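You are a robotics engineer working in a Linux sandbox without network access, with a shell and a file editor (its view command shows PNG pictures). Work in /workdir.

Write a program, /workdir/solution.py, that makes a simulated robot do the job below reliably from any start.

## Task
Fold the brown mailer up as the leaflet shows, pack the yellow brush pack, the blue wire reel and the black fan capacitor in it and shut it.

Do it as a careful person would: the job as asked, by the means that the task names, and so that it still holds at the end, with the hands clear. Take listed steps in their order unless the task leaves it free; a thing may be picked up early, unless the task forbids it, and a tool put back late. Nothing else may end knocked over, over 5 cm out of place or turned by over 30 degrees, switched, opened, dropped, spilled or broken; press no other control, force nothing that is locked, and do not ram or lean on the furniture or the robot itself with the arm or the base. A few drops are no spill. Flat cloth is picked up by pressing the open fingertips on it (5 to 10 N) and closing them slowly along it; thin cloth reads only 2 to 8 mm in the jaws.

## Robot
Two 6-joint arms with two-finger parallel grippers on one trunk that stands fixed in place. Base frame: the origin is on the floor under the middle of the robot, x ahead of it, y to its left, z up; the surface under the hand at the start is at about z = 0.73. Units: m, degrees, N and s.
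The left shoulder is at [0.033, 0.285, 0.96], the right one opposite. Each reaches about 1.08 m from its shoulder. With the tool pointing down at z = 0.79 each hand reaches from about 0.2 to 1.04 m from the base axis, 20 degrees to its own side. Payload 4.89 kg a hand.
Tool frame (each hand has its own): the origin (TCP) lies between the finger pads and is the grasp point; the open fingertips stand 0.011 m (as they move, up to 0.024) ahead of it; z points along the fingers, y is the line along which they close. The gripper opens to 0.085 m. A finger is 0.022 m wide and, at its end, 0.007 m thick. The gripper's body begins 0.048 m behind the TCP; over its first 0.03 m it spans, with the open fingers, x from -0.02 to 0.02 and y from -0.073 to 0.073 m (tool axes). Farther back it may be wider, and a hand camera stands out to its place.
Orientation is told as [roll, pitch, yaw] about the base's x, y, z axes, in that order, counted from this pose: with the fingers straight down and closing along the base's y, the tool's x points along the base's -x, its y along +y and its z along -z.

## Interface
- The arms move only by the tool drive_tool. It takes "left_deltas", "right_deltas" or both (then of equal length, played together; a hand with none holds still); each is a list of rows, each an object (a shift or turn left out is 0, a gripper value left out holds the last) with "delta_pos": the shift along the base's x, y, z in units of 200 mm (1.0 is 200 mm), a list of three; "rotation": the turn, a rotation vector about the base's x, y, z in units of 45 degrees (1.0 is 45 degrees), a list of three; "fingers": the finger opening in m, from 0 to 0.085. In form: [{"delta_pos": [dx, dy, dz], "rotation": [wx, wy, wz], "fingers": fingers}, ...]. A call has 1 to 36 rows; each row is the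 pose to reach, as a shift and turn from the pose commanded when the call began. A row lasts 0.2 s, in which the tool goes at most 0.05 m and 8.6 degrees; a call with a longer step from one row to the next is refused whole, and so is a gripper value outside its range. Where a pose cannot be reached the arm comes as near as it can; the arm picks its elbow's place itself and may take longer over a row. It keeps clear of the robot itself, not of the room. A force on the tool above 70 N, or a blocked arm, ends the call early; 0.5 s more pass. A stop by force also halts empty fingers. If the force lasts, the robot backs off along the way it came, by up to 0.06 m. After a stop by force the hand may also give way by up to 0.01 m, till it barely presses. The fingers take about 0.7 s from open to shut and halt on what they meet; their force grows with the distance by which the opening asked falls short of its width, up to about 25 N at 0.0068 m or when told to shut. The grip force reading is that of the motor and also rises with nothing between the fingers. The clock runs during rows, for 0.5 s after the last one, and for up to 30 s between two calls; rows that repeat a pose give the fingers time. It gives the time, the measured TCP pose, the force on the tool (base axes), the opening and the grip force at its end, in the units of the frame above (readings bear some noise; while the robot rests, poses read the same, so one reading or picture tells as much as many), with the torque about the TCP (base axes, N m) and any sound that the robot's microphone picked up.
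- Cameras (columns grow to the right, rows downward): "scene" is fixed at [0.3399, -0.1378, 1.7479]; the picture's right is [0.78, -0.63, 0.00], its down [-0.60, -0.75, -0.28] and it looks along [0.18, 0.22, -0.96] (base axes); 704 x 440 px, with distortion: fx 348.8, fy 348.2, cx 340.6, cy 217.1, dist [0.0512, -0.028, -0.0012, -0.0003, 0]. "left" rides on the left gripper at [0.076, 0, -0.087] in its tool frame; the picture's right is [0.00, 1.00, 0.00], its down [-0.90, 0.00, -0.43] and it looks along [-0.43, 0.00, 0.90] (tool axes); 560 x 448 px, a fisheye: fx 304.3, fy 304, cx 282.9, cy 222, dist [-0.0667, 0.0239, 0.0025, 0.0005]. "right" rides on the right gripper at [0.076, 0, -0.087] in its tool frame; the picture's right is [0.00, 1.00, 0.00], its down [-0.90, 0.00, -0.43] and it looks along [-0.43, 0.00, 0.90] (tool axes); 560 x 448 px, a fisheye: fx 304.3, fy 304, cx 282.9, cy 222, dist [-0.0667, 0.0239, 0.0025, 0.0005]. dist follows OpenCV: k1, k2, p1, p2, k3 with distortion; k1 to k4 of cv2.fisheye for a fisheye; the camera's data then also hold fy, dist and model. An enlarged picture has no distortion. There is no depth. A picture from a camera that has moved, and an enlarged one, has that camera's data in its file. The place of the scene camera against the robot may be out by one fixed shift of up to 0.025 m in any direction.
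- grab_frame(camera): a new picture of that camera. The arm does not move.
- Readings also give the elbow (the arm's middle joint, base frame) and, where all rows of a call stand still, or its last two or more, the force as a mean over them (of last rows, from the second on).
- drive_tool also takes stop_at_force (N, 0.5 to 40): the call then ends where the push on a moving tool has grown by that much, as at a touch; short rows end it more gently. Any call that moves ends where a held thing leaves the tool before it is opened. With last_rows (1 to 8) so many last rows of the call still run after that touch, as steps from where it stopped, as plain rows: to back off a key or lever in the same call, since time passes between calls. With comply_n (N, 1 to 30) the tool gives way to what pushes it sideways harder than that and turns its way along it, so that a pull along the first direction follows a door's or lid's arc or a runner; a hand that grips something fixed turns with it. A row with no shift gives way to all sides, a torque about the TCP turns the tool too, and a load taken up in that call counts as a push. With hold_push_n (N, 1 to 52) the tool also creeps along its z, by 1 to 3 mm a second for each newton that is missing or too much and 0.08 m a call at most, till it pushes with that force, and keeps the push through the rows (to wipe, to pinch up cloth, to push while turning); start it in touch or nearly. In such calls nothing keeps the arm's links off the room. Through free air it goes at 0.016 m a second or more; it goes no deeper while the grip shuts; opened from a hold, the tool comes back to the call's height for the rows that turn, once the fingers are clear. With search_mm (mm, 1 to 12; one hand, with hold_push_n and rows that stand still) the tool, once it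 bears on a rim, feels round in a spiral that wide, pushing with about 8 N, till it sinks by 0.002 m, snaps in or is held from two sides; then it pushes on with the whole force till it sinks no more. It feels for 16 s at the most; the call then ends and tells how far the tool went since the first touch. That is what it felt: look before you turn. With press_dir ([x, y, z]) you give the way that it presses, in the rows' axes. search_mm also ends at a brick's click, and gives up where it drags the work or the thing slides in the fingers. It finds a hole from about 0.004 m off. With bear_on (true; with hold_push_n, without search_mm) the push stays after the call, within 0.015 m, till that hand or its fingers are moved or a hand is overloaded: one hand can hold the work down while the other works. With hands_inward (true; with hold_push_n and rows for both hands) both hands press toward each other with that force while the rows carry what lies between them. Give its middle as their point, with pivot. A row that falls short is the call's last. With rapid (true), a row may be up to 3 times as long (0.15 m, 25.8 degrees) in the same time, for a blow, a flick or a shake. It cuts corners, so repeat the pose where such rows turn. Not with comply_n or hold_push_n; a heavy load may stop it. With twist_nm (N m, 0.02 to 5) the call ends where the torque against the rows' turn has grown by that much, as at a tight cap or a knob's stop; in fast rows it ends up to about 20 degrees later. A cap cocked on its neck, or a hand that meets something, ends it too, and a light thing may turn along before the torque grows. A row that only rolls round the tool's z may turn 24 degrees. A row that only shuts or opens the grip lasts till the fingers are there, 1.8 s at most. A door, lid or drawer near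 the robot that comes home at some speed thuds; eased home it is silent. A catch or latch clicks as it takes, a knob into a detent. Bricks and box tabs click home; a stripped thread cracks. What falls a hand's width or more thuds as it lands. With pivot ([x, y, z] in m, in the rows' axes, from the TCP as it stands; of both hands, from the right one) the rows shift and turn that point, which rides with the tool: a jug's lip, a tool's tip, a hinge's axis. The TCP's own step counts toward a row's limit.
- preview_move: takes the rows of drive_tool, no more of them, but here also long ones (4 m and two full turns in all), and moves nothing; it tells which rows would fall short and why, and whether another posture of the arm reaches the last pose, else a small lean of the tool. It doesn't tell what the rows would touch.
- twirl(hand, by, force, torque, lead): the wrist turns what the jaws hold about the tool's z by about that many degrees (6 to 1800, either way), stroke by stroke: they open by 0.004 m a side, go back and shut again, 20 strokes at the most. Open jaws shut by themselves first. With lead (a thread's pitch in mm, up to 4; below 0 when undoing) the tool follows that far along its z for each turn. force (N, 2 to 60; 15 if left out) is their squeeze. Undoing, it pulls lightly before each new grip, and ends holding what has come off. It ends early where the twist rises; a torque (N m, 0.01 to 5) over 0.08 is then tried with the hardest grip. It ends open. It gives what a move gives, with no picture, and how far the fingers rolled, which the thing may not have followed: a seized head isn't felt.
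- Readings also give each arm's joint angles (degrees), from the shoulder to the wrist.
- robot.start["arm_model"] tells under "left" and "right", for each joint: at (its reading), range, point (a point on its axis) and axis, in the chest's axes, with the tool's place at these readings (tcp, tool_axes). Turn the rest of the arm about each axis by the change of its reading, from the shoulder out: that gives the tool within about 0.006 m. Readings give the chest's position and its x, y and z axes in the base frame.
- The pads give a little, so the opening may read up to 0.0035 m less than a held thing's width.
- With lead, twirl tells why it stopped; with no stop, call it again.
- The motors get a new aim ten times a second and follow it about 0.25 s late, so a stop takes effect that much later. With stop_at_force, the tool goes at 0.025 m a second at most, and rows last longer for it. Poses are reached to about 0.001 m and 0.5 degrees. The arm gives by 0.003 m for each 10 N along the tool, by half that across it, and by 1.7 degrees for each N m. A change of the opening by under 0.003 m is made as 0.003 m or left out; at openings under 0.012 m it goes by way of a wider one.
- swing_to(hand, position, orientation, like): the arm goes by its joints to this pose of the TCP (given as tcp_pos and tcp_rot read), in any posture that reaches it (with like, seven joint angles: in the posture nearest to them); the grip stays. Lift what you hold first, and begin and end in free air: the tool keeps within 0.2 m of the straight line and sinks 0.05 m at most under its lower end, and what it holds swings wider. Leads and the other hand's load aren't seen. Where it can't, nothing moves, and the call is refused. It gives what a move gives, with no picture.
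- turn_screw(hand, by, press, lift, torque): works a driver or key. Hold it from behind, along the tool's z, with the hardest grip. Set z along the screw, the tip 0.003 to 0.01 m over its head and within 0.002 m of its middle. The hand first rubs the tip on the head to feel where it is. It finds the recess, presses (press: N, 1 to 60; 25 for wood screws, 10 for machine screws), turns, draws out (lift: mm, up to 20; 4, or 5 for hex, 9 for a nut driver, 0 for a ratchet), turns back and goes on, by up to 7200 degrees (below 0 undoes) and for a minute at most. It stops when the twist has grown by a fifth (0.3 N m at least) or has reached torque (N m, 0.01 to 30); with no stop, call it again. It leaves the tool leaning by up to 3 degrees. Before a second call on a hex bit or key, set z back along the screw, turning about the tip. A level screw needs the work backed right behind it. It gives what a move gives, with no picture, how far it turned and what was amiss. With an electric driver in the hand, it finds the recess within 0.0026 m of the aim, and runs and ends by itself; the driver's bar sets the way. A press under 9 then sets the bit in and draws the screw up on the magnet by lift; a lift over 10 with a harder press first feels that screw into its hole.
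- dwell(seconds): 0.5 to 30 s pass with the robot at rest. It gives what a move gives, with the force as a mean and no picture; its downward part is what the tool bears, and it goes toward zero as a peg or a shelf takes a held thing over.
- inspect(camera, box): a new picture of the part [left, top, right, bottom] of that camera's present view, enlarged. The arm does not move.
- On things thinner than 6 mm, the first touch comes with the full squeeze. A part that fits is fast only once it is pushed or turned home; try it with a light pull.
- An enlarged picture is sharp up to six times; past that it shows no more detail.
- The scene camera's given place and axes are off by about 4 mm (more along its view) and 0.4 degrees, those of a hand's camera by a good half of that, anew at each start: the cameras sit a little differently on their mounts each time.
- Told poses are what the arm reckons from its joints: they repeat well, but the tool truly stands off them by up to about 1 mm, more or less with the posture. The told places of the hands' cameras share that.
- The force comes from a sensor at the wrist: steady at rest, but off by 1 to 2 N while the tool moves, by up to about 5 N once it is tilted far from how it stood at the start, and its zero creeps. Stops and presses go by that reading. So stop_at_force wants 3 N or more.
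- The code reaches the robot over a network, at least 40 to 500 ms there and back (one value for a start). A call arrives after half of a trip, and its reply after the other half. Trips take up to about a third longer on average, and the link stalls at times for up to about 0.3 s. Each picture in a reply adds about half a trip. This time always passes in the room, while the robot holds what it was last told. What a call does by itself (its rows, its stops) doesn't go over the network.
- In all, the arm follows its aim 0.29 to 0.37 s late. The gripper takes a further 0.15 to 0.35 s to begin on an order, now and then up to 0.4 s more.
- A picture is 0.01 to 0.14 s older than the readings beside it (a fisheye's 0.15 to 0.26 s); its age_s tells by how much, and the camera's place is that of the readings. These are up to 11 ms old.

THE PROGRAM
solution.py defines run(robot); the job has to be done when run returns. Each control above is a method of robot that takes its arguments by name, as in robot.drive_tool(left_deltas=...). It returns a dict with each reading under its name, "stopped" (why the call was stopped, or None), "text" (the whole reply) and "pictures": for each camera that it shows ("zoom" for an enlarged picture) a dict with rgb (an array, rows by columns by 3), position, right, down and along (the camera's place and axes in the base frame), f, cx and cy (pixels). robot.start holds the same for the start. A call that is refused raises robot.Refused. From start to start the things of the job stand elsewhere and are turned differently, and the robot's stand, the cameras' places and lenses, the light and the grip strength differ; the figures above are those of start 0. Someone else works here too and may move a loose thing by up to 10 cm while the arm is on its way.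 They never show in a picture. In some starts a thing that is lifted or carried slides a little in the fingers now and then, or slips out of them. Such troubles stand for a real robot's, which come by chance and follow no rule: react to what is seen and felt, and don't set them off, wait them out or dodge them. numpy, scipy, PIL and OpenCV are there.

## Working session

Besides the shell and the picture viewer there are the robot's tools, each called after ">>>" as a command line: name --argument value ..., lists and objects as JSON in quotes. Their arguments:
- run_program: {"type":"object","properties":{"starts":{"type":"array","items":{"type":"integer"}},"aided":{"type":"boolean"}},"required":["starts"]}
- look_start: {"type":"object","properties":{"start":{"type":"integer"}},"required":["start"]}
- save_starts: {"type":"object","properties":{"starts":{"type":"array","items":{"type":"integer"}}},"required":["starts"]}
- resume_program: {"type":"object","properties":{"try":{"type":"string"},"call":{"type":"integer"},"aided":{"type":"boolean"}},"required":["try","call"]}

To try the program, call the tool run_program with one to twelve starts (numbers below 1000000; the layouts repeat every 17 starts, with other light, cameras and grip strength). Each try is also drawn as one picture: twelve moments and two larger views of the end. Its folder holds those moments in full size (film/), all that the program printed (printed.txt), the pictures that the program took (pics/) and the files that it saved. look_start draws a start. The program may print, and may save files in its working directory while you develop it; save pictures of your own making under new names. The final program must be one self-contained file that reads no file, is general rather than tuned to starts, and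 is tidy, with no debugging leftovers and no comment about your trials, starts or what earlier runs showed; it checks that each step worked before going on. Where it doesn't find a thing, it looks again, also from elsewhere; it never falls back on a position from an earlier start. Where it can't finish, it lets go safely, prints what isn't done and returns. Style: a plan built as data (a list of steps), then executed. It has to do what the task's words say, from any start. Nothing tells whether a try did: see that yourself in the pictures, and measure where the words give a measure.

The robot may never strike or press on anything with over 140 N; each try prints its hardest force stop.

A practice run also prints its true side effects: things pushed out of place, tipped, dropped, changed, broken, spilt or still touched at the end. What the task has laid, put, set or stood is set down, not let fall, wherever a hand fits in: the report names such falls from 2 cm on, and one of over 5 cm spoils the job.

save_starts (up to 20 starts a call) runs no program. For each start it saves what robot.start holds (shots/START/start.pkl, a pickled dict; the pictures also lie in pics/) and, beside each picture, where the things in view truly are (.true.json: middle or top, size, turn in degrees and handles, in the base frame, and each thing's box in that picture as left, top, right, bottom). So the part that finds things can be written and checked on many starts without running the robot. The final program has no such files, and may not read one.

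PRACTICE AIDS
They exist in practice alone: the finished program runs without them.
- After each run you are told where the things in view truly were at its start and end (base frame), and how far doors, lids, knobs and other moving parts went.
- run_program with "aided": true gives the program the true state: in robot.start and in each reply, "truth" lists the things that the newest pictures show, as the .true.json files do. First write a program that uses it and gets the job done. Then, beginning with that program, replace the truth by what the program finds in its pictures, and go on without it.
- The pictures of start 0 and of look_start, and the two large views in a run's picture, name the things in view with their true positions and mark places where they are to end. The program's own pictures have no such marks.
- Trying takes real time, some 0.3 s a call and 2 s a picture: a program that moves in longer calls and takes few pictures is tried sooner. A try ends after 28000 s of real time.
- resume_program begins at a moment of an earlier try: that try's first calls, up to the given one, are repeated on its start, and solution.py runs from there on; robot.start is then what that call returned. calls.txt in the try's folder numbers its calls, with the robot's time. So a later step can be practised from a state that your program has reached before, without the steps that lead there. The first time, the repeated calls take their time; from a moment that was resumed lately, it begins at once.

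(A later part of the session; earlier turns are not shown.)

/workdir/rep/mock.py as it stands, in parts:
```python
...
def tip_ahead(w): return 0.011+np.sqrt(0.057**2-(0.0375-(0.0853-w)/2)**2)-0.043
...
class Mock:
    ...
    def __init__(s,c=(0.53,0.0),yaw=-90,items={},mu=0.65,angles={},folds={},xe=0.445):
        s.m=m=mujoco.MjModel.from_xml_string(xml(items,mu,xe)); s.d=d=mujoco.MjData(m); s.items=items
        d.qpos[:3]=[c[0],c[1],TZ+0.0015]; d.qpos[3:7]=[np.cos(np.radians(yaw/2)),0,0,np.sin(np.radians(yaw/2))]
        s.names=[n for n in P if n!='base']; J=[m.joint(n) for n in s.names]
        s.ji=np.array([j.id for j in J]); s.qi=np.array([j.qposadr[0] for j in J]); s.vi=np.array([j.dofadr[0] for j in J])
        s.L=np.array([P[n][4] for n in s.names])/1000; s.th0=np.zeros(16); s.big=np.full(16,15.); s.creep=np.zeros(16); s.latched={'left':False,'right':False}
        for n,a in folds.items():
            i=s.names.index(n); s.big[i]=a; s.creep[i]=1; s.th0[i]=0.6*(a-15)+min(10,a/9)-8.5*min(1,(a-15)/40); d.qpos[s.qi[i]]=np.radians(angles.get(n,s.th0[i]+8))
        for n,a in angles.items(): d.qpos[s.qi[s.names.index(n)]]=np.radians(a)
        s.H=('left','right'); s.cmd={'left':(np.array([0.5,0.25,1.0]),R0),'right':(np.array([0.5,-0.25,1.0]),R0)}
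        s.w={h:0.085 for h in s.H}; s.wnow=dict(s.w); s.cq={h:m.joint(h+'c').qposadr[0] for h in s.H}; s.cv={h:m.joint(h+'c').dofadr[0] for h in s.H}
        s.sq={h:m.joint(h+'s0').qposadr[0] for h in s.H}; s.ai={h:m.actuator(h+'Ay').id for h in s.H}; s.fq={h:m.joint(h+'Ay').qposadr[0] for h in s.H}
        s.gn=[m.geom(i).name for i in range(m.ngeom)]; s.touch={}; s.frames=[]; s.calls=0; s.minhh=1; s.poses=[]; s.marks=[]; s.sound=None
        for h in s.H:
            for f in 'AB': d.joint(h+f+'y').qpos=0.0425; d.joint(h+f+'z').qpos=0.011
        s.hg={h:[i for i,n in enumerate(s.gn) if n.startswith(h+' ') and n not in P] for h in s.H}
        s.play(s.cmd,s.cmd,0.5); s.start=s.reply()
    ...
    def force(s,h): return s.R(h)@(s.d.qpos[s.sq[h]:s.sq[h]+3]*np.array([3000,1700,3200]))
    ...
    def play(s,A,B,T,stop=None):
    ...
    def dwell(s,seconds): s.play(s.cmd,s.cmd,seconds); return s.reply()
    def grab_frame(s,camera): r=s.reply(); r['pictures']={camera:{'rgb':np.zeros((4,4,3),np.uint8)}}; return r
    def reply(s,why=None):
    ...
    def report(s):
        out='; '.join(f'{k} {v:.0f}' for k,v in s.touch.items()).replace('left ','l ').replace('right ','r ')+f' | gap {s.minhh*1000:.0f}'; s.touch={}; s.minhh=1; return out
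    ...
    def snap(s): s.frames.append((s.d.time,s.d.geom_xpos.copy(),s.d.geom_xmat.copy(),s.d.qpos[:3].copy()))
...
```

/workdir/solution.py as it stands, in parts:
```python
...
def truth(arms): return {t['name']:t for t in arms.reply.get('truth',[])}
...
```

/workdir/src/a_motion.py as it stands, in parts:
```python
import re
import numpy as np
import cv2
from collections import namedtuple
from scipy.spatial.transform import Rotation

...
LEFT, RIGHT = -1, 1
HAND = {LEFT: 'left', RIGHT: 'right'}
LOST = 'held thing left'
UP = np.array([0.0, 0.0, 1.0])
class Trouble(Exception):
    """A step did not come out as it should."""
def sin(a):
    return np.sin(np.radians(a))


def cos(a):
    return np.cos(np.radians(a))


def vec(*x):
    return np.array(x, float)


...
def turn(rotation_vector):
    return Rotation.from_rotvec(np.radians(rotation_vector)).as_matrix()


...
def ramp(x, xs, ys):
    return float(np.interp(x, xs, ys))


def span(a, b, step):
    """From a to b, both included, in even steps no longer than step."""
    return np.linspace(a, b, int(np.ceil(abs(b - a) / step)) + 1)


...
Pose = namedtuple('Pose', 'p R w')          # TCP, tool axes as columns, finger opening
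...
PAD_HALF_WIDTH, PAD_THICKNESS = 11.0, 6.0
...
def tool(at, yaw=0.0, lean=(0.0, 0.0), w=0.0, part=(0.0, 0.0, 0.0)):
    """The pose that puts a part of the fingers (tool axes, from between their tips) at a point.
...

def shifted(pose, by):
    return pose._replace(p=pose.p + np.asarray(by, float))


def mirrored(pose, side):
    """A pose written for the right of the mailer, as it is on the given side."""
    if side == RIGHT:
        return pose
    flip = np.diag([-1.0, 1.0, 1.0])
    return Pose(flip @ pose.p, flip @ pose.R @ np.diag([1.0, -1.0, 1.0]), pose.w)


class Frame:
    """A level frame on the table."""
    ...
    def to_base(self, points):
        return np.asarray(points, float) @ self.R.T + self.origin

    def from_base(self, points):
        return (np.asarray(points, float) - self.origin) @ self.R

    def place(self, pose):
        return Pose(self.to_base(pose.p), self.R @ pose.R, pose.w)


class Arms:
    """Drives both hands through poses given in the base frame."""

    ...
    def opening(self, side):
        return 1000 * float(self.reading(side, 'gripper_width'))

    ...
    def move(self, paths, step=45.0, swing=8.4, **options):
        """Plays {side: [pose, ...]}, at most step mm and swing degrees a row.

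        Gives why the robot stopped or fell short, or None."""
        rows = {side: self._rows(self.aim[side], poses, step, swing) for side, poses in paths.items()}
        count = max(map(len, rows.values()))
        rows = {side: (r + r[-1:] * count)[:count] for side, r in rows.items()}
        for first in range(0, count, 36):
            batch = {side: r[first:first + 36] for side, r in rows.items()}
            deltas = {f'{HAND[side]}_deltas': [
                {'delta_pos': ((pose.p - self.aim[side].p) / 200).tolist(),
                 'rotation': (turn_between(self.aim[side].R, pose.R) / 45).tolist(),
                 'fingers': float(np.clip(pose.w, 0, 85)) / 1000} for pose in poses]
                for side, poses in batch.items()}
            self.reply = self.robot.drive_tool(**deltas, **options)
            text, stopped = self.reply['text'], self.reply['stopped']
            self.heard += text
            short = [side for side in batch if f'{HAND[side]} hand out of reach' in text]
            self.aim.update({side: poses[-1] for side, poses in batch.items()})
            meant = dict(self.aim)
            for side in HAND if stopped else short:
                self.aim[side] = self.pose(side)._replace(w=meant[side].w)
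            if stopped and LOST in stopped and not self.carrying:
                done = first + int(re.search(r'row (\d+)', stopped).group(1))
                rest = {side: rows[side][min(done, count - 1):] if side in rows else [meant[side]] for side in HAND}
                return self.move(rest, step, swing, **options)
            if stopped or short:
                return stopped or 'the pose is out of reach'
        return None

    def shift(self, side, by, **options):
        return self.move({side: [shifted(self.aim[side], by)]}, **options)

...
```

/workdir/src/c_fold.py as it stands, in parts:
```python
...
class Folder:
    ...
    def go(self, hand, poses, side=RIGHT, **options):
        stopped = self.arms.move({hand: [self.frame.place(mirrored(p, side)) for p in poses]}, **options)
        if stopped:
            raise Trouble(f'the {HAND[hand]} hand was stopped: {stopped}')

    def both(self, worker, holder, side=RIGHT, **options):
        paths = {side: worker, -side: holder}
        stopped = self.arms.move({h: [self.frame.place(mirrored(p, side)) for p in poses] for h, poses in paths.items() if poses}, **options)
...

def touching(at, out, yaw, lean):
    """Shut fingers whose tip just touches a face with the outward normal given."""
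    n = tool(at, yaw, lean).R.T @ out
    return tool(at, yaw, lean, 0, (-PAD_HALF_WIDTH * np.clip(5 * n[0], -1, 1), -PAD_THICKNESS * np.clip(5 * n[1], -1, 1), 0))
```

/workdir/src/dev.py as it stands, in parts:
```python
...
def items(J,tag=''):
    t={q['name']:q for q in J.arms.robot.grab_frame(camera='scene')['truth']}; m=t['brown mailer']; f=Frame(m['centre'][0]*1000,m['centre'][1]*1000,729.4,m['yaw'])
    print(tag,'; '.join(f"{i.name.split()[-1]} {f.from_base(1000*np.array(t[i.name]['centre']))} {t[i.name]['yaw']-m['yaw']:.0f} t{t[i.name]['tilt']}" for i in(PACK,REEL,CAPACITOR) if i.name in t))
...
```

View /workdir/m1.png

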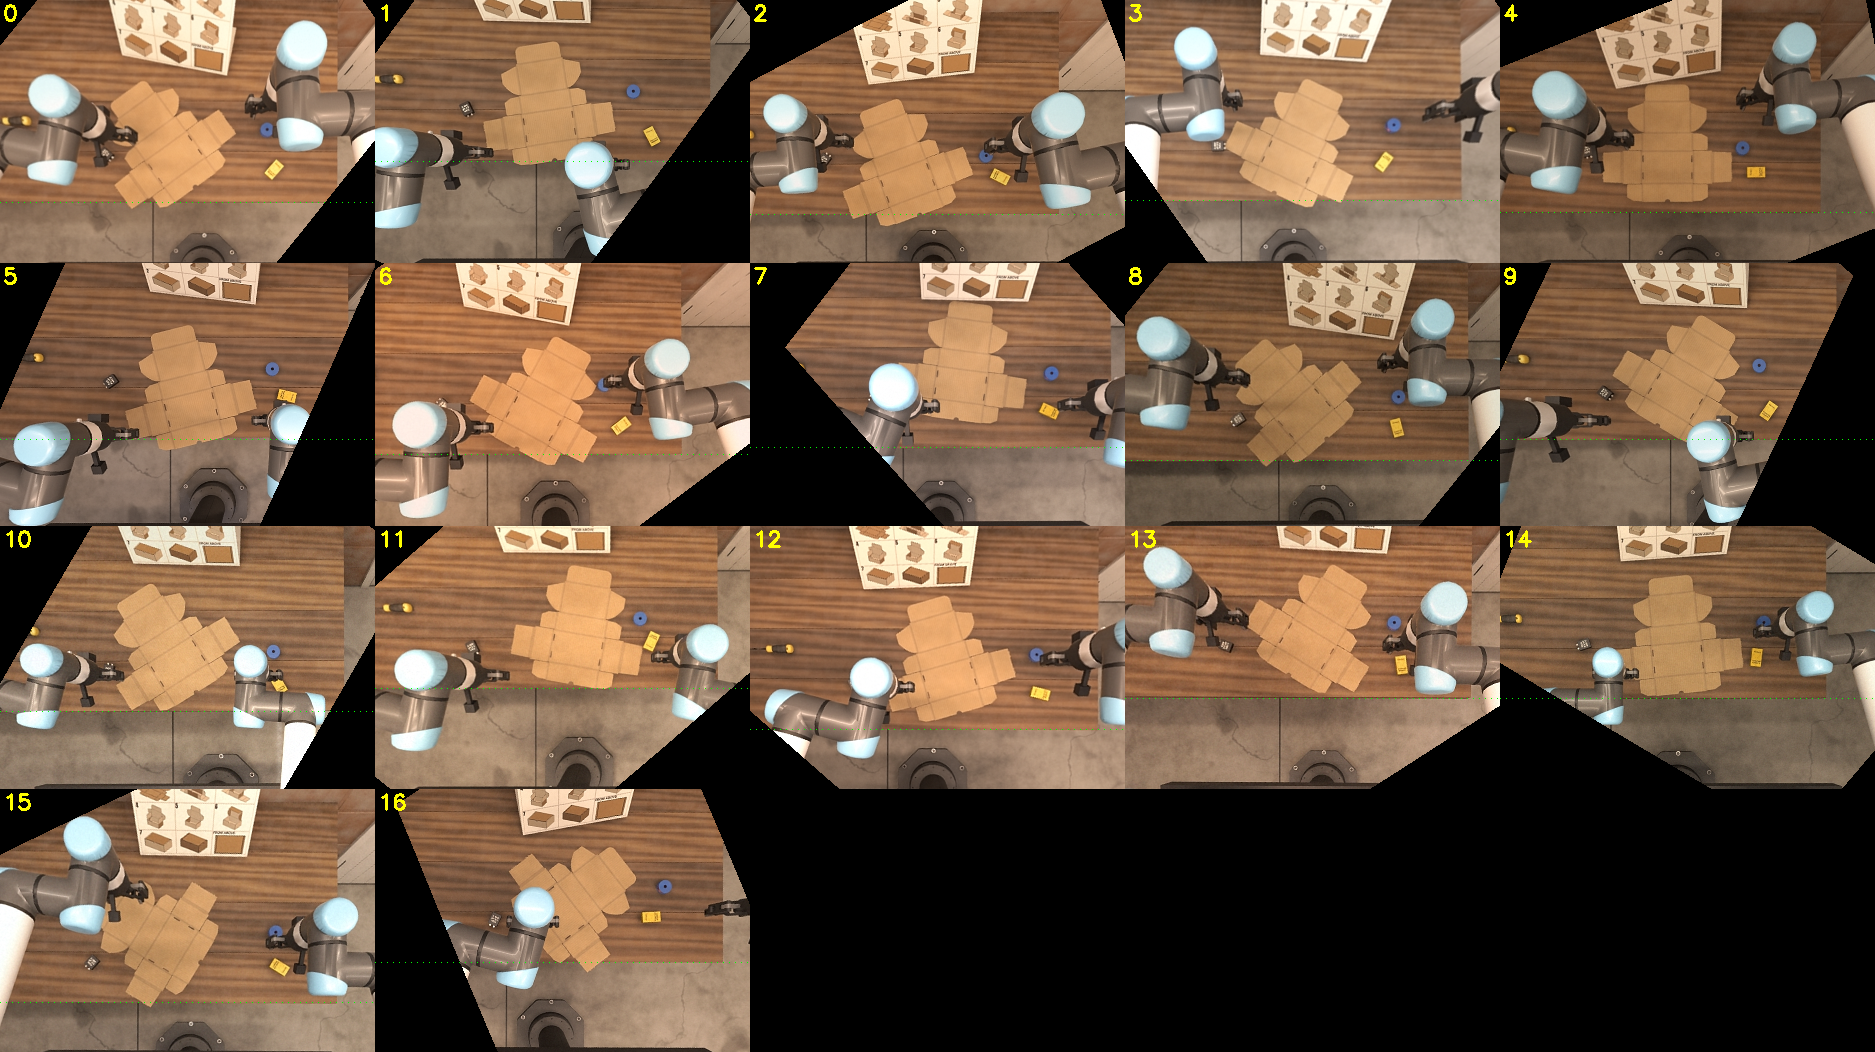

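```bash
cd /workdir && cat > /tmp/clear.py <<'E'
import json,numpy as np,cv2,glob,sys
sys.path.insert(0,'/workdir/rep'); from mock import P
XE=[392,556,344,400,352,496,436,464,412,496,460,552,388,512,512,348,508]
im=np.zeros((1400,1400),np.uint8)
for n in P: cv2.fillPoly(im,[np.round(np.array(P[n][3])+700).astype(np.int32)],1)
D=cv2.distanceTransform(1-im,cv2.DIST_L2,5)-cv2.distanceTransform(im,cv2.DIST_L2,5)
R=lambda a:np.array([[np.cos(np.radians(a)),-np.sin(np.radians(a))],[np.sin(np.radians(a)),np.cos(np.radians(a))]])
for s in range(17):
    T={}
    for f in glob.glob(f'shots/{s}/pics/*.true.json'):
        for t in json.load(open(f))['things']: T[t['name']]=t
    pts=[]
    for n,t in T.items():
        if 'mailer' in n: continue
        a=np.linspace(0,360,24,endpoint=False); q=np.c_[np.cos(np.radians(a)),np.sin(np.radians(a))]
        if 'reel' not in n: q/=np.abs(q).max(1,keepdims=True)
        pts.append((q*t['size'][:2]*500)@R(t['yaw']).T+np.array(t['centre'][:2])*1000)
    pts=np.vstack(pts); m=T['brown mailer']; a=np.array([m['centre'][0]*1000,m['centre'][1]*1000,m['yaw']])
    def cl(p): q=np.clip((pts-p[:2])@R(p[2])+700,0,1399).astype(int); return D[q[:,1],q[:,0]].min()
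    out=[]
    for y in range(-100,121,20):
        b=np.array([XE[s]+80,y,-90]); out.append(f'{cl(b):3.0f}/{min(cl(a+(b-a)*t) for t in np.linspace(0,1,20)):<3.0f}')
    print(f'{s:2d} {XE[s]} {cl(a):3.0f} |',' '.join(out))
print('           ',' '.join(f'{y:7d}' for y in range(-100,121,20)))
E
python3 /tmp/clear.py
```

```text
 0 392  36 | -40/-44 -30/-32 -20/-20  -6/-6   15/15   35/35   49/36   34/34   21/21   19/19   19/19   16/16 
 1 556  43 | -36/-36 -23/-23  -3/-3   18/18   38/38   58/43   78/43   64/43   48/43   38/37   29/29   20/20 
 2 344  46 | -42/-46 -36/-42 -25/-37 -23/-32 -16/-25 -11/-19  -3/-12   4/1    14/14   32/29   52/39   72/46 
 3 400  -4 | -39/-39 -34/-34 -33/-33 -33/-33 -25/-25 -15/-15  -7/-7   14/-4   34/-4   54/-4   56/-4   56/-5 
 4 352  18 | -46/-46 -32/-41 -16/-36  -5/-29  -5/-21  -5/-13  -1/-1   20/18   40/18   60/18   78/18   72/18 
 5 496  74 |  15/7    20/19   34/34   53/53   73/72   85/74   74/74   62/62   55/55   48/48   33/33   21/21 
 6 436   2 | -73/-73 -62/-62 -58/-58 -54/-54 -53/-53 -41/-41 -29/-29 -17/-17   4/2    24/2    44/2    64/2  
 7 464  48 |  35/35   55/43   37/32   19/16   10/-1   10/-13  10/-23  10/-32  -5/-41 -23/-48 -36/-57 -33/-59
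 8 412  32 | -32/-32 -17/-17   1/1    18/18   25/23   11/11   -1/-1   -9/-9  -15/-15 -22/-22 -22/-22 -22/-22
 9 496  47 | -55/-55 -48/-48 -40/-40 -20/-20   1/1    21/-3   41/-7   27/-11  15/-18  14/-25  14/-35  12/-44
10 460  27 | -20/-20   1/1    21/21   41/24   51/20   31/13   11/4    -8/-8  -20/-20 -20/-20 -20/-20 -24/-24
11 552   2 |   7/-4   15/-1   25/2    42/2    62/2    55/2    35/2    15/2    -3/-3   -9/-10 -16/-18 -20/-24
12 388  72 |   6/6    24/24   44/44   64/55   79/62   59/59   43/43   31/30   22/20   15/12   13/6    13/1  
13 512  69 | -23/-23  -6/-6   14/14   34/34   54/43   71/38   53/31   35/25   22/13   20/-3   20/-15  20/-26
14 512  27 | -42/-60 -36/-56 -32/-52 -31/-44 -29/-37 -27/-27 -10/-10  11/11   31/27   51/27   70/27   58/27 
15 348  41 | -14/-25  -6/-17   5/3    14/14   34/34   54/41   74/41   69/41   50/41   34/34   19/19    4/4  
16 508  47 |  10/10   10/10   10/10   14/11   32/1    14/-11  -3/-20 -17/-30 -17/-42 -17/-54 -19/-61 -29/-63
               -100     -80     -60     -40     -20       0      20      40      60      80     100     120
```

```bash
cd /workdir && ls runs/029_start4/pics | head -8; ls runs/029_start4 runs/023_start4/pics | head -30; cat shots/4/pics/000_left.json; python3 - <<'E'
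import pickle
st=pickle.load(open('shots/4/start.pkl','rb')); print({k:(type(v).__name__ if k=='rgb' else v) for k,v in st['pictures']['left'].items()})
E
grep -ah "out of reach" runs/*/printed.txt | head -3 | cut -c1-400; df -h /workdir | tail -1
```

```text
173_zoom.json
173_zoom.png
174_scene.json
174_scene.png
182_scene.json
182_scene.png
194_scene.json
194_scene.png
runs/023_start4/pics:
000_left.json
000_left.png
000_right.json
000_right.png
000_scene.json
000_scene.png
002_scene.json
002_scene.png
044_zoom.json
044_zoom.png
094_zoom.json
094_zoom.png
122_zoom.json
122_zoom.png
132_zoom.json
132_zoom.png

runs/029_start4:
a_packed.png
b_wings.png
calls.txt
film
film.png
pics
printed.txt
solution.py
z_end.png
{"position": [0.4453, 0.2097, 1.1486], "right": [0.0008, 1.0, -0.0004], "down": [0.9026, -0.0005, 0.4305], "along": [0.4305, -0.0007, -0.9026], "f": 304.3, "cx": 282.9, "cy": 222.0, "fy": 304.0, "dist": [-0.0667, 0.0239, 0.0025, 0.0005], "model": "fisheye", "age_s": 0.213}{'position': array([0.4453, 0.2097, 1.1486]), 'right': array([ 8.e-04,  1.e+00, -4.e-04]), 'down': array([ 9.026e-01, -5.000e-04,  4.305e-01]), 'along': array([ 4.305e-01, -7.000e-04, -9.026e-01]), 'f': 304.3, 'cx': 282.9, 'cy': 222.0, 'fy': 304.0, 'dist': array([-0.0667,  0.0239,  0.0025,  0.0005]), 'model': 'fisheye', 'age_s': 0.213, 'rgb': 'ndarray'}
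    ! right hand out of reach, approached as far as the arm can: row 22 (row 22: the arm would meet the robot's body; short by 0.033 m and 0.0 degrees)
the left hand was stopped: the pose is out of reach
    ! left hand out of reach, approached as far as the arm can: row 5 (row 5: the arm would meet the robot's body; short by 0.005 m and 4.0 degrees)
/dev/vda        252G  1.7G   80G   3% /
```

View /workdir/runs/028_start4/first.png

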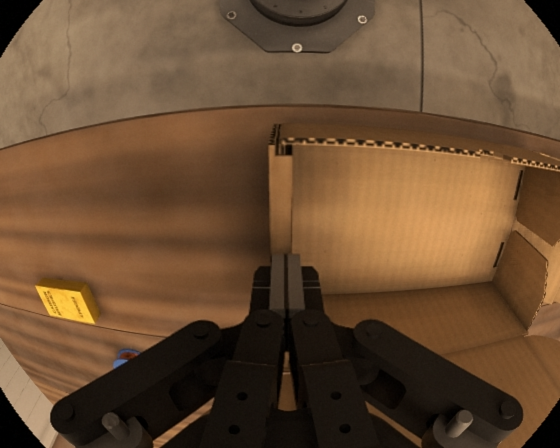

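View /workdir/shots/4/pics/000_right.png

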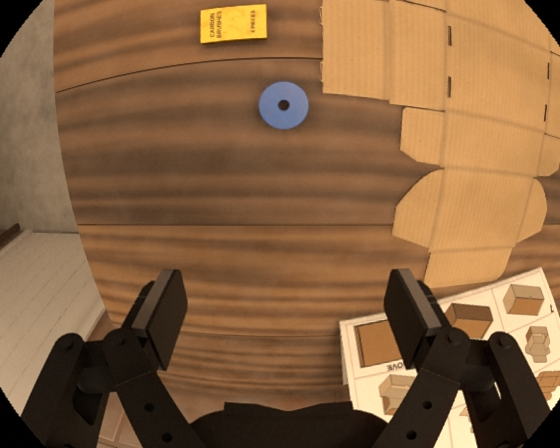

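```bash
cd /workdir && mkdir -p old && cp src/*.py old/ && git init -q . 2>/dev/null; printf 'runs\nshots\npics\nstart0\n*.png\n' > .gitignore
python3 - <<'E'
s=open('src/a_motion.py').read()
s=s.replace("import re\nimport numpy as np\nimport cv2\nfrom collections import namedtuple\n","import itertools\nimport re\nfrom collections import namedtuple\n\nimport cv2\nimport numpy as np\n")
a=s.index("def shifted(")
s=s[:a]+'''def touching(at, out, yaw, lean):
    """Shut fingers whose tip just touches, at a point, a face with the outward normal given."""
    facing = np.clip(5 * tool(at, yaw, lean).R.T @ out, -1, 1)
    return tool(at, yaw, lean, 0, -facing * vec(PAD_HALF_WIDTH, PAD_THICKNESS, 0))


def one_finger(at, lean, w=85.0):
    """An open hand that leans toward u, with the inner face of its lower fingertip at a point."""
    return tool(at, 0, (lean, 0), w, (0, -w / 2, 0))


def fingertips(pose):
    return pose.p + tip_ahead(pose.w) * pose.R[:, 2]


'''+s[a:]
s=s.replace('''    def place(self, pose):
        return Pose(self.to_base(pose.p), self.R @ pose.R, pose.w)
''','''    def place(self, pose):
        return Pose(self.to_base(pose.p), self.R @ pose.R, pose.w)

    def moved(self, dx=0.0, dy=0.0, dz=0.0, turned=0.0):
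        return Frame(*(self.origin + vec(dx, dy, dz)), self.yaw + turned)
''')
s=s.replace('''            if stopped or short:
                return stopped or 'the pose is out of reach'
''','''            if stopped:
                return stopped
            if any(np.linalg.norm(self.aim[side].p - meant[side].p) > 10 for side in short):
                return 'the pose is out of reach'
''')
a=s.index("    def shift(self")
s=s[:a]+'''    def play(self, paths, **options):
        stopped = self.move(paths, **options)
        if stopped:
            raise Trouble(f'a move did not reach its end ({stopped})')

    def grip(self, side, opening):
        """Sets the fingers; gives the opening that they came to."""
        self.move({side: [self.aim[side]._replace(w=opening)] * 2})
        return self.opening(side)

    def wait(self, seconds):
        self.reply = self.robot.dwell(seconds=seconds)
        self.heard += self.reply['text']

    def press(self, side, force, gap, rest=None, stiffness=3.2):
        """Closes a gap below the fingers and leans on what is there; gives how far the aim sank."""
        rest = self.force(side) if rest is None else rest
        sunk, limit = 0.0, gap + force / stiffness + 8
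        for attempt in range(9):
            felt = (self.force(side) - rest)[2]
            if abs(felt - force) < max(1.2, 0.12 * force) or (felt < force and sunk >= limit):
                break
            advance = (force - felt) / stiffness + (gap if attempt == 0 else 1.0 if felt < 0.5 else 0.0)
            advance = min(advance, limit - sunk)
            self.play({side: [shifted(self.aim[side], -advance * UP)] * 2}, step=8)
            sunk += advance
        if (self.force(side) - rest)[2] < force / 2:
            raise Trouble(f'the {HAND[side]} hand found nothing to press on')
        return sunk

    def bear_down(self, side, force, gap):
        """Presses down, and eases off any sideways push that comes with it."""
        rest = self.force(side)
        self.press(side, force, gap)
        for _ in range(3):
            sideways = (self.force(side) - rest) * vec(1, 1, 0)
            if np.linalg.norm(sideways) < 1.5:
                break
            self.play({side: [shifted(self.aim[side], sideways / 3.5)] * 2})

    def lower(self, side, depth, force=6.0):
        """Sinks slowly till the hand bears on something; gives the depth that was left."""
        rest, goal = self.force(side), shifted(self.aim[side], -depth * UP)
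        for _ in range(4):
            stopped = self.move({side: [goal]}, step=3, stop_at_force=force)
            if stopped and LOST in stopped:
                raise Trouble('the thing slipped out of the fingers')
            if not stopped or (self.force(side) - rest)[2] > force / 3:
                break
        return self.pose(side).p[2] - goal.p[2]
'''
open('src/a_motion.py','w').write(s)
E
rm src/c_fold.py
cat > src/c_job.py <<'E'


# ---------------------------------------------------------------------------------------------
# The work of the hands. Poses are in the mailer's frame and written for its right side. Card
# springs back, so each fold is bent well past its final angle and held there for a moment.
# ---------------------------------------------------------------------------------------------

SET_TIME = 5.0              # seconds that a crease is held over-bent
BEHIND_EDGE = 81.0          # from the table's edge to the blank's middle while it is folded
CLOSING_DISTANCE = 500.0    # from the robot, the least that leaves the arms room to shut the lid
LOOKING = tool((100, -55, 385), 57, (21, -14))
SURVEY = [tool((300, -70, 380), 0), tool((150, 40, 330), 110, (12, 0)), LOOKING]
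HAND_CORNERS = np.array([(x, s * y, z) for s in (-1, 1) for x, y, z in (
    (0, 50, 10), (0, 70, -30), (19, 73, -70), (-19, 73, -70), (-52, 16, -90), (40, 20, -120),
    (65, 18, -82), (80, 18, -100), (95, 18, -82), (95, 18, -118), (0, 40, -170), (40, 0, -170))], float)


class Job:
    def __init__(self, robot):
        self.arms, self.eyes = Arms(robot), Eyes(robot)
        self.clicked = set()

    @property
    def frame(self):
        return self.eyes.frame

    def placed(self, poses, side):
        return [self.frame.place(mirrored(pose, side)) for pose in poses]

    def work(self, side, poses, **options):
        """Moves the hand that works on this side."""
        self.arms.play({side: self.placed(poses, side)}, **options)

    def assist(self, side, poses, **options):
        """Moves the other hand."""
        self.arms.play({-side: self.placed(poses, side)}, **options)

    def both(self, side, worker, helper, **options):
        self.arms.play({side: self.placed(worker, side), -side: self.placed(helper, side)}, **options)

    def here(self, hand, side=None):
        aim = self.arms.aim[hand]
        return mirrored(Pose(self.frame.from_base(aim.p), self.frame.R.T @ aim.R, aim.w), side or hand)

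    # Looking ---------------------------------------------------------------------------------

    def view_from(self, pose, frame=None):
        """Takes the hands to a pose and its mirror image; gives what their cameras see there."""
        paths = {}
        for hand in HAND:
            aim = self.arms.aim[hand]
            rise = max(0.0, self.frame.origin[2] + 150 - fingertips(aim)[2])
            paths[hand] = [shifted(aim, rise * UP)] + [(frame or self.frame).place(mirrored(pose, hand))] * 3
        self.arms.move(paths)
        return [self.eyes.view(name) for name in HAND.values()]

    def look(self, moved=()):
        """Finds the mailer anew, and the angles of the panels that may have moved."""
        for pose in (LOOKING, shifted(LOOKING, (20, 0, 70)), SURVEY[1]):
            if self.eyes.follow(self.view_from(pose), moved):
                return
        raise Trouble('the mailer is not to be seen')

    def let_go(self):
        """Puts down what is carried, frees the fingers and draws them back the way they point."""
        for hand in HAND:
            if self.arms.opening(hand) > self.arms.aim[hand].w + 1.5:
                if self.arms.carrying:
                    self.arms.carrying = False
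                    self.arms.lower(hand, fingertips(self.arms.pose(hand))[2] - self.frame.origin[2] - 4)
                self.arms.grip(hand, min(85.0, self.arms.opening(hand) + 14))
        self.arms.carrying = False
        low = [hand for hand in HAND if fingertips(self.arms.aim[hand])[2] < self.frame.origin[2] + 280]
        if low:
            self.arms.move({hand: [shifted(self.arms.aim[hand], -90 * self.arms.aim[hand].R[:, 2])] for hand in low}, step=15)

    # Getting ready ---------------------------------------------------------------------------

    def find_blank(self):
        views = []
        for shift in ((0, 0), (130, 0), (0, 150), (0, -150)):
            views += self.view_from(LOOKING, self.frame.moved(*shift))
            if self.eyes.find_blank(views):
                return
        raise Trouble('the blank is not to be seen')

    def touch_blank(self, force):
        """Sets the shut fingers of both hands on the side flaps."""
        tips = tool((135, 0, 9), 90)
        self.both(RIGHT, [shifted(tips, 60 * UP)] + [tips] * 3, [mirrored(p, LEFT) for p in [shifted(tips, 60 * UP)] + [tips] * 3])
        for hand in HAND:
            self.arms.press(hand, force, 6)

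    def survey(self):
        """Feels the table's height, trues the hand cameras on the blank, and finds the rest."""
        before = self.frame
        self.touch_blank(5)
        heights = [fingertips(self.arms.pose(hand))[2] - CARD for hand in HAND]
        log(self, f'table {heights}')
        facing = Frame(*self.frame.origin, -90)
        views = [view for pose in SURVEY for view in self.view_from(pose, facing)]
        self.eyes.calibrate(views, np.mean(heights))
        if np.ptp(heights) > 2.2 or np.linalg.norm((self.frame.origin - before.origin)[:2]) > 25:
            raise Trouble('the blank did not lie under both hands')
        self.eyes.find_edge(views)
        for item in ITEMS:
            self.eyes.find_item(item, views)

    def way_to_edge(self):
        """The way, as rows of x, y and yaw, that best keeps the blank off the things to be packed."""
        start, t = vec(*self.frame.origin[:2], self.frame.yaw), np.linspace(0, 1, 13)[:, None]
        things = [spot.to_base(outline_of(item)) for item, spot in self.eyes.spots.items()]

        def crowding(x, y, yaw):
            room = min((blank_distance(Frame(x, y, 0, yaw).from_base(points)).min() for points in things), default=99)
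            return max(0.0, 16 - room)

        def way(y, bend):
            shift = vec(self.eyes.edge(y) + BEHIND_EDGE, y, self.eyes.edge_yaw) - start
            return start + shift * (2 * t * (1 - t) * bend + t * t)

        def cost(rows):
            return 2 * crowding(*rows[-1]) + np.mean([crowding(*row) for row in rows]) + 0.1 * abs(rows[-1, 1])

        y = min(range(-100, 101, 5), key=lambda y: cost(way(y, 0.5)))
        bends = itertools.product((0.5, 0.0, 1.0), repeat=3)
        return min((way(y, vec(*bend)) for bend in bends), key=cost)

    def bring_to_edge(self):
        """Slides the blank square to the table's edge, so that the front wall overhangs it."""
        for stroke in range(8):
            way = self.way_to_edge()
            way -= way[0]
            if np.all(np.abs(way[-1]) < (4, 8, 1.5)):
                return
            self.touch_blank(12)
            tips = {hand: self.here(hand, RIGHT) for hand in HAND}
            count = int(np.ceil(np.abs(way[-1] / (12, 12, 4)).max())) + 1
            creep = 1.2 if stroke == 0 else 1.5
            rows = [[creep * ramp(t, np.linspace(0, 1, len(way)), column) for column in way.T] for t in np.linspace(0, 1, count)]
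            frames = [self.frame.moved(dx, dy, 0, turned) for dx, dy, turned in rows + rows[-1:]]
            self.arms.play({hand: [frame.place(tips[hand]) for frame in frames]
                            + [frames[-1].place(shifted(tips[hand], z * UP)) for z in (5, 15, 60)] for hand in HAND})
            self.eyes.frame = self.frame.moved(*way[-1, :2], 0, way[-1, 2])
            self.look()
            log(self, f'dragged {way[-1]}')
        raise Trouble('the blank would not slide to the edge')

    def overhang(self):
        """The v of the table's edge."""
        return self.eyes.edge(self.frame.origin[1]) - self.frame.origin[0]

    # Walls and ears --------------------------------------------------------------------------

    def raise_back_wall(self):
        """Tips the blank over the edge, slips a finger under the lid's end and swings it over."""
        edge = self.overhang()

        def on_front_wall(a, up=0.0):
            lever = 118 + edge
            return tool((-20, edge - lever * cos(a), CARD - lever * sin(a) + up), 0, (0, 0), 85, (-9.5, 0, 0))

        def under_lid(a, u=68, up=0.0):
            out = vec(0, sin(a), -cos(a))
            lean = ramp(a, [7, 50, 90, 130], [62, 55, 35, 25]), ramp(a, [20, 60, 90, 115], [0, 16, 12, 0])
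            at = vec(u, 64 + 222 * cos(a), 1.5 + 222 * sin(a) + up) + 1.5 * out
            return touching(at, out, ramp(a, [7, 90], [-90, 0]), lean)

        self.both(RIGHT, [under_lid(7.5, 150, 70), under_lid(7.5, 150)], [on_front_wall(0, 60), on_front_wall(0, 5)])
        self.assist(RIGHT, [on_front_wall(a, -1.2) for a in [*span(0, 20, 4), 20]])
        log(self, 'seesaw')
        self.work(RIGHT, [under_lid(7.5)], step=25)
        on_base = tool((-30, 5, 18), 0, (0, 0), 85)
        self.assist(RIGHT, [on_front_wall(a) for a in span(20, 0, 3)] + [on_front_wall(0, 25), shifted(on_base, 12 * UP)] + [on_base] * 3)
        self.arms.bear_down(LEFT, 25, 15)
        self.work(RIGHT, [under_lid(a) for a in [*span(7.5, 70, 6), 70, 70, *span(70, 18, 8)]])
        log(self, 'creased')
        on_flap = tool((-172, -8, 11), -90, (-25, 0), 85)
        self.assist(RIGHT, [shifted(self.here(LEFT, RIGHT), 30 * UP), shifted(on_flap, 25 * UP)] + [on_flap] * 3)
        self.arms.bear_down(LEFT, 22, 6)
        self.work(RIGHT, [under_lid(a) for a in span(18, 149, 7)])
        log(self, 'back wall over')
        self.arms.wait(SET_TIME)
        self.work(RIGHT, [under_lid(a) for a in span(149, 75, 8)] + [under_lid(75, 150), under_lid(75, 220, 60)])

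    def raise_front_wall(self):
        """Reaches under the overhanging front wall and swings it over the base."""
        def under(a, r):
            w = ramp(a, [40, 110], [85, 30])
            at = vec(76, -64 - r * cos(a) - 1.5 * sin(a), 1.5 + r * sin(a) - 1.5 * cos(a))
            return tool(at, 90, (0, -ramp(a, [50, 90], [35, 28])), w, (0, w / 2, 0))

        on_base = tool((-75, 24, 9), 0, (0, -5), 85)
        self.both(RIGHT, [tool((120, -80, 140), 90, (0, -15), 85), under(25, 105), under(-18, 92), under(-22, 64)],
                  [tool((-90, -30, 150), 0, (0, -5), 85), tool((-75, -10, 60), 0, (0, -5), 85)] + [on_base] * 3)
        self.arms.bear_down(LEFT, 35, 6)
        self.work(RIGHT, [under(a, ramp(a, [20, 80], [63, 56])) for a in span(-22, 143, 9)])
        log(self, 'front wall over')
        self.arms.wait(SET_TIME)
        self.work(RIGHT, [under(a, 58) for a in span(143, 70, 12)] + [shifted(under(70, 58), 90 * UP)])
        self.assist(RIGHT, [shifted(self.here(LEFT, RIGHT), (0, -15, 60))])

    def turn_ears(self, side):
        def back(a):
            along, out = vec(cos(a), -sin(a), 0), vec(sin(a), cos(a), 0)
            lean = ramp(a, [0, 70, 110, 150], [36, 38, 25, 5]), ramp(a, [0, 40, 100, 150], [32, 22, -18, -33])
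            return touching(vec(99.8, 66.5, ramp(a, [100, 150], [20, 15])) + 47 * along + 1.5 * out, out, 90, lean)

        def front(a):
            along, out = vec(cos(a), sin(a), 0), vec(sin(a), -cos(a), 0)
            lean = ramp(a, [0, 60, 110, 150], [0, 33, 30, 10]), ramp(a, [-35, 20, 110, 150], [-4, -10, 0, 14])
            return touching(vec(99.8, -66.5, ramp(a, [100, 150], [20, 15])) + 43 * along + 1.5 * out, out, 0, lean)

        on_flap = tool((-152, -10, 9), 0, (0, 0), 85)
        self.both(side, [tool((250, -20, 140), 45, (15, 0)), shifted(back(-25), (70, -10, 40)), shifted(back(-25), (30, 0, 0)), back(-25)],
                  [shifted(on_flap, (-20, -10, 120))] + [on_flap] * 3)
        self.arms.bear_down(-side, 30, 6)
        self.work(side, [back(a) for a in span(-25, 156, 10)])
        log(self, 'back ear over')
        self.arms.wait(SET_TIME)
        self.work(side, [back(a) for a in span(156, 70, 12)]
                  + [tool((175, 10, 45), 60, (20, 5)), tool((195, -45, 35), 20), shifted(front(-40), (55, 0, 10))])
        self.work(side, [front(a) for a in span(-40, 156, 10)])
        log(self, 'front ear over')
        self.arms.wait(SET_TIME)
        self.work(side, [front(a) for a in span(156, 100, 12)] + [shifted(front(100), (35, -5, 65))])

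    def raise_outer_wall(self, side):
        """Tilts the blank by its front wall, slips a finger under the side flap and swings it up."""
        def pinching(tilt, w=0.0):
            pose, R, pivot = tool((-40, -64, 40), -90, (0, 0), w), turn([-tilt, 0, 0]), vec(0, 64, 0)
            return Pose(pivot + R @ (pose.p - pivot), R @ pose.R, w)

        def under(a):
            r = ramp(a, [8, 60], [128, 122])
            at = 103.3 + r * cos(a) + 1.5 * sin(a), ramp(a, [20, 80], [-40, -5]), 1.5 + r * sin(a)
            return one_finger(at, ramp(a, [15, 90], [50, 30]), ramp(a, [40, 80], [85, 55]))

        def check_pinch():
            if not 1.0 < self.arms.opening(-side) < 8:
                raise Trouble('the front wall is not in the fingers')

        self.both(side, [one_finger((275, -40, 130), 50), one_finger((275, -40, 17), 50)],
                  [shifted(pinching(0, 50), (0, -10, 90)), shifted(pinching(0, 50), (0, -5, 0))])
        self.assist(side, [pinching(0)] * 6)
        check_pinch()
        self.assist(side, [pinching(tilt) for tilt in span(0, 20, 4)])
        log(self, 'tilted ' + where(self, -side))
        check_pinch()
        self.work(side, [under(7)], step=25)
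        self.assist(side, [pinching(tilt) for tilt in [*span(20, 0, 4), 0, 0]])
        self.arms.press(-side, 12, 0)
        self.work(side, [under(a) for a in span(7, 97, 6)])
        log(self, 'outer wall up')
        self.work(side, [under(a) for a in span(90, 40, 8)] + [one_finger((250, -20, 90), 50), one_finger((260, -20, 160), 40)])
        self.assist(side, [pinching(0)] + [pinching(0, 40)] * 4 + [shifted(pinching(0, 40), 90 * UP)])

    def hold_back_wall(self, side):
        """The other hand draws the back wall upright by the top edge of its own side's ear."""
        def on_ear(d, up):
            at = vec(-100, 64 + 69.2 * sin(d) - 26 * cos(d), 1.5 + 69.2 * cos(d) + 26 * sin(d) + up)
            return touching(at, UP, -90, (0, -30))

        leaning = max(3.5, 90 - self.eyes.folds['back wall'])
        self.assist(side, [shifted(on_ear(leaning, 80), (0, -40, 0)), on_ear(leaning, 25)] + [on_ear(leaning, 4)] * 3)
        rest = self.arms.force(-side)
        sunk = self.arms.press(-side, 4.5, 4, rest, stiffness=2.0) - 4
        self.assist(side, [on_ear(d, -sunk - 1.5 * (leaning - d) / leaning) for d in span(leaning, 3.5, 4)])
        self.arms.press(-side, 12, 0, rest)
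        log(self, f'back wall held {leaning:.0f} {sunk:.1f}')

    def press_wall_top(self, side, force):
        on_top = tool((98.5, -10, 82))
        self.work(side, [shifted(on_top, 30 * UP)] * 2 + [on_top] * 3)
        rest = self.arms.force(side)
        self.arms.press(side, 8, 6, rest)
        self.arms.press(side, force, 0, rest)

    def squeeze_wall(self, side):
        """Squeezes the double wall at its foot, which brings the tabs to their slots."""
        self.work(side, [one_finger((105.5, 0, z), ramp(z, [11, 39], [0, 15]), ramp(z, [11, 39], [38, 29])) for z in span(39, 11, 6)])
        shut = one_finger((105, 0, 11), 0, 10)
        self.work(side, [one_finger((105, 0, 11), 0, w) for w in (30, 30, 24, 24, 18, 18, 12, 12)] + [shut._replace(w=0)] * 3)
        log(self, 'squeezed ' + where(self, side))
        self.work(side, [shut._replace(w=26)] * 4 + [shifted(shut, 95 * UP)._replace(w=26)])

    def roll_inner_wall(self, side):
        """Stands the outer wall against the ears and rolls the inner wall down till it clicks."""
        def pushing(a, g):
            top = vec(103.3 + 74 * cos(a), 0, 1.5 + 74 * sin(a))
            at = top + 38 * vec(cos(a + g), 0, sin(a + g)) + 3 * vec(sin(a + g), 0, -cos(a + g))
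            return tool(at, 0, (48, 0), 58, (0, 29, 0))

        def rolling(g):
            half = (180 - g) / 2
            return one_finger((104.8, 0, 40 - 4 * sin(half)), half, 72 * sin(half) + 9.6 * cos(half))

        self.work(side, [one_finger((290, -20, 200), 45, 58)])
        if -side in self.clicked:
            self.press_wall_top(-side, 20)
        else:
            self.hold_back_wall(side)
        self.arms.heard = ''
        self.work(side, [one_finger((270, -10, 120), 45, 58), shifted(pushing(45, 15), (50, 0, 0))]
                  + [pushing(a, ramp(a, [45, 90], [15, 40])) for a in span(45, 90, 7)] + [pushing(90, g) for g in span(40, 85, 8)])
        log(self, 'pushed')
        self.work(side, [rolling(g) for g in [*span(90, 150, 6), 150, 150]])
        log(self, 'rolled')
        self.squeeze_wall(side)
        self.assist(side, [shifted(self.here(-side, side), (0, -20, 60)), tool((-230, -40, 220))])
        for attempt in range(3):
            if attempt:
                astride = one_finger((108, 0, 39), 10, 45)
                self.work(side, [shifted(astride, 60 * UP)] * 4 + [astride])
                self.squeeze_wall(side)
            self.press_wall_top(side, 28)
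            log(self, 'seated ' + where(self, side))
            self.work(side, [shifted(self.here(side), 30 * UP)])
            if 'click' in self.arms.heard:
                self.clicked.add(side)
                return
        raise Trouble('the tabs did not click into their slots')

    def slide_back(self):
        """Takes the box by its left wall and slides it away from the table's edge."""
        goal = self.frame.moved(max(25.0, CLOSING_DISTANCE - self.frame.origin[0]), turned=-90 - self.frame.yaw)
        astride = tool((100, 0, 52), 0, (0, -8), 10)._replace(w=36)
        self.work(LEFT, [shifted(astride, 60 * UP), astride])
        if not 6 < self.arms.grip(LEFT, 0) < 14:
            raise Trouble('the side wall is not in the fingers')
        self.arms.play({LEFT: [goal.place(self.here(LEFT, RIGHT))] * 2}, step=12, swing=2)
        self.eyes.frame = goal
        self.arms.grip(LEFT, 30)

    # Packing ---------------------------------------------------------------------------------

    @staticmethod
    def holding(item, u, v, z, w):
        """The hand round an item whose foot is at u, v, z; it leans away from the open lid."""
        return tool((u, v + 1, z + 4.5), 0, (0, -12), item.width)._replace(w=w)

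    def grasp_frame(self, item):
        """Of the ways to take an item, one that keeps the hand off the box and the wrist easy."""
        spot = self.eyes.spots[item]
        turns = np.arange(0, 360, 30) - 90 if item.round else spot.yaw + vec(0, 180)

        def merit(frame):
            pose = frame.place(self.holding(item, 0, 0, 0, 0))
            points = self.frame.from_base(pose.p + HAND_CORNERS @ pose.R.T)
            room = min(np.linalg.norm(points - np.clip(points, low, high), axis=1).min() for low, high in BOX_BOUNDS)
            return min(room, 25) - 0.08 * abs(frame.yaw + 90) - 100 * (abs(frame.yaw + 90) > 150)

        return max((Frame(*spot.origin, (yaw + 270) % 360 - 270) for yaw in turns), key=merit)

    def seek(self, item, views):
        for pose in SURVEY:
            if self.eyes.find_item(item, views):
                return
            views = self.view_from(pose)
        if not self.eyes.find_item(item, views + [self.eyes.view('scene')]):
            raise Trouble(f'the {item.name} is not to be seen')

    def pick(self, item):
        """Takes an item off the table; gives the hand that holds it."""
        wide = min(85.0, item.width + 30)
        if item not in self.eyes.spots:
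            self.seek(item, [])
        for _ in range(4):
            grasp = self.grasp_frame(item)
            side = RIGHT if self.frame.from_base(grasp.origin)[0] > 0 else LEFT
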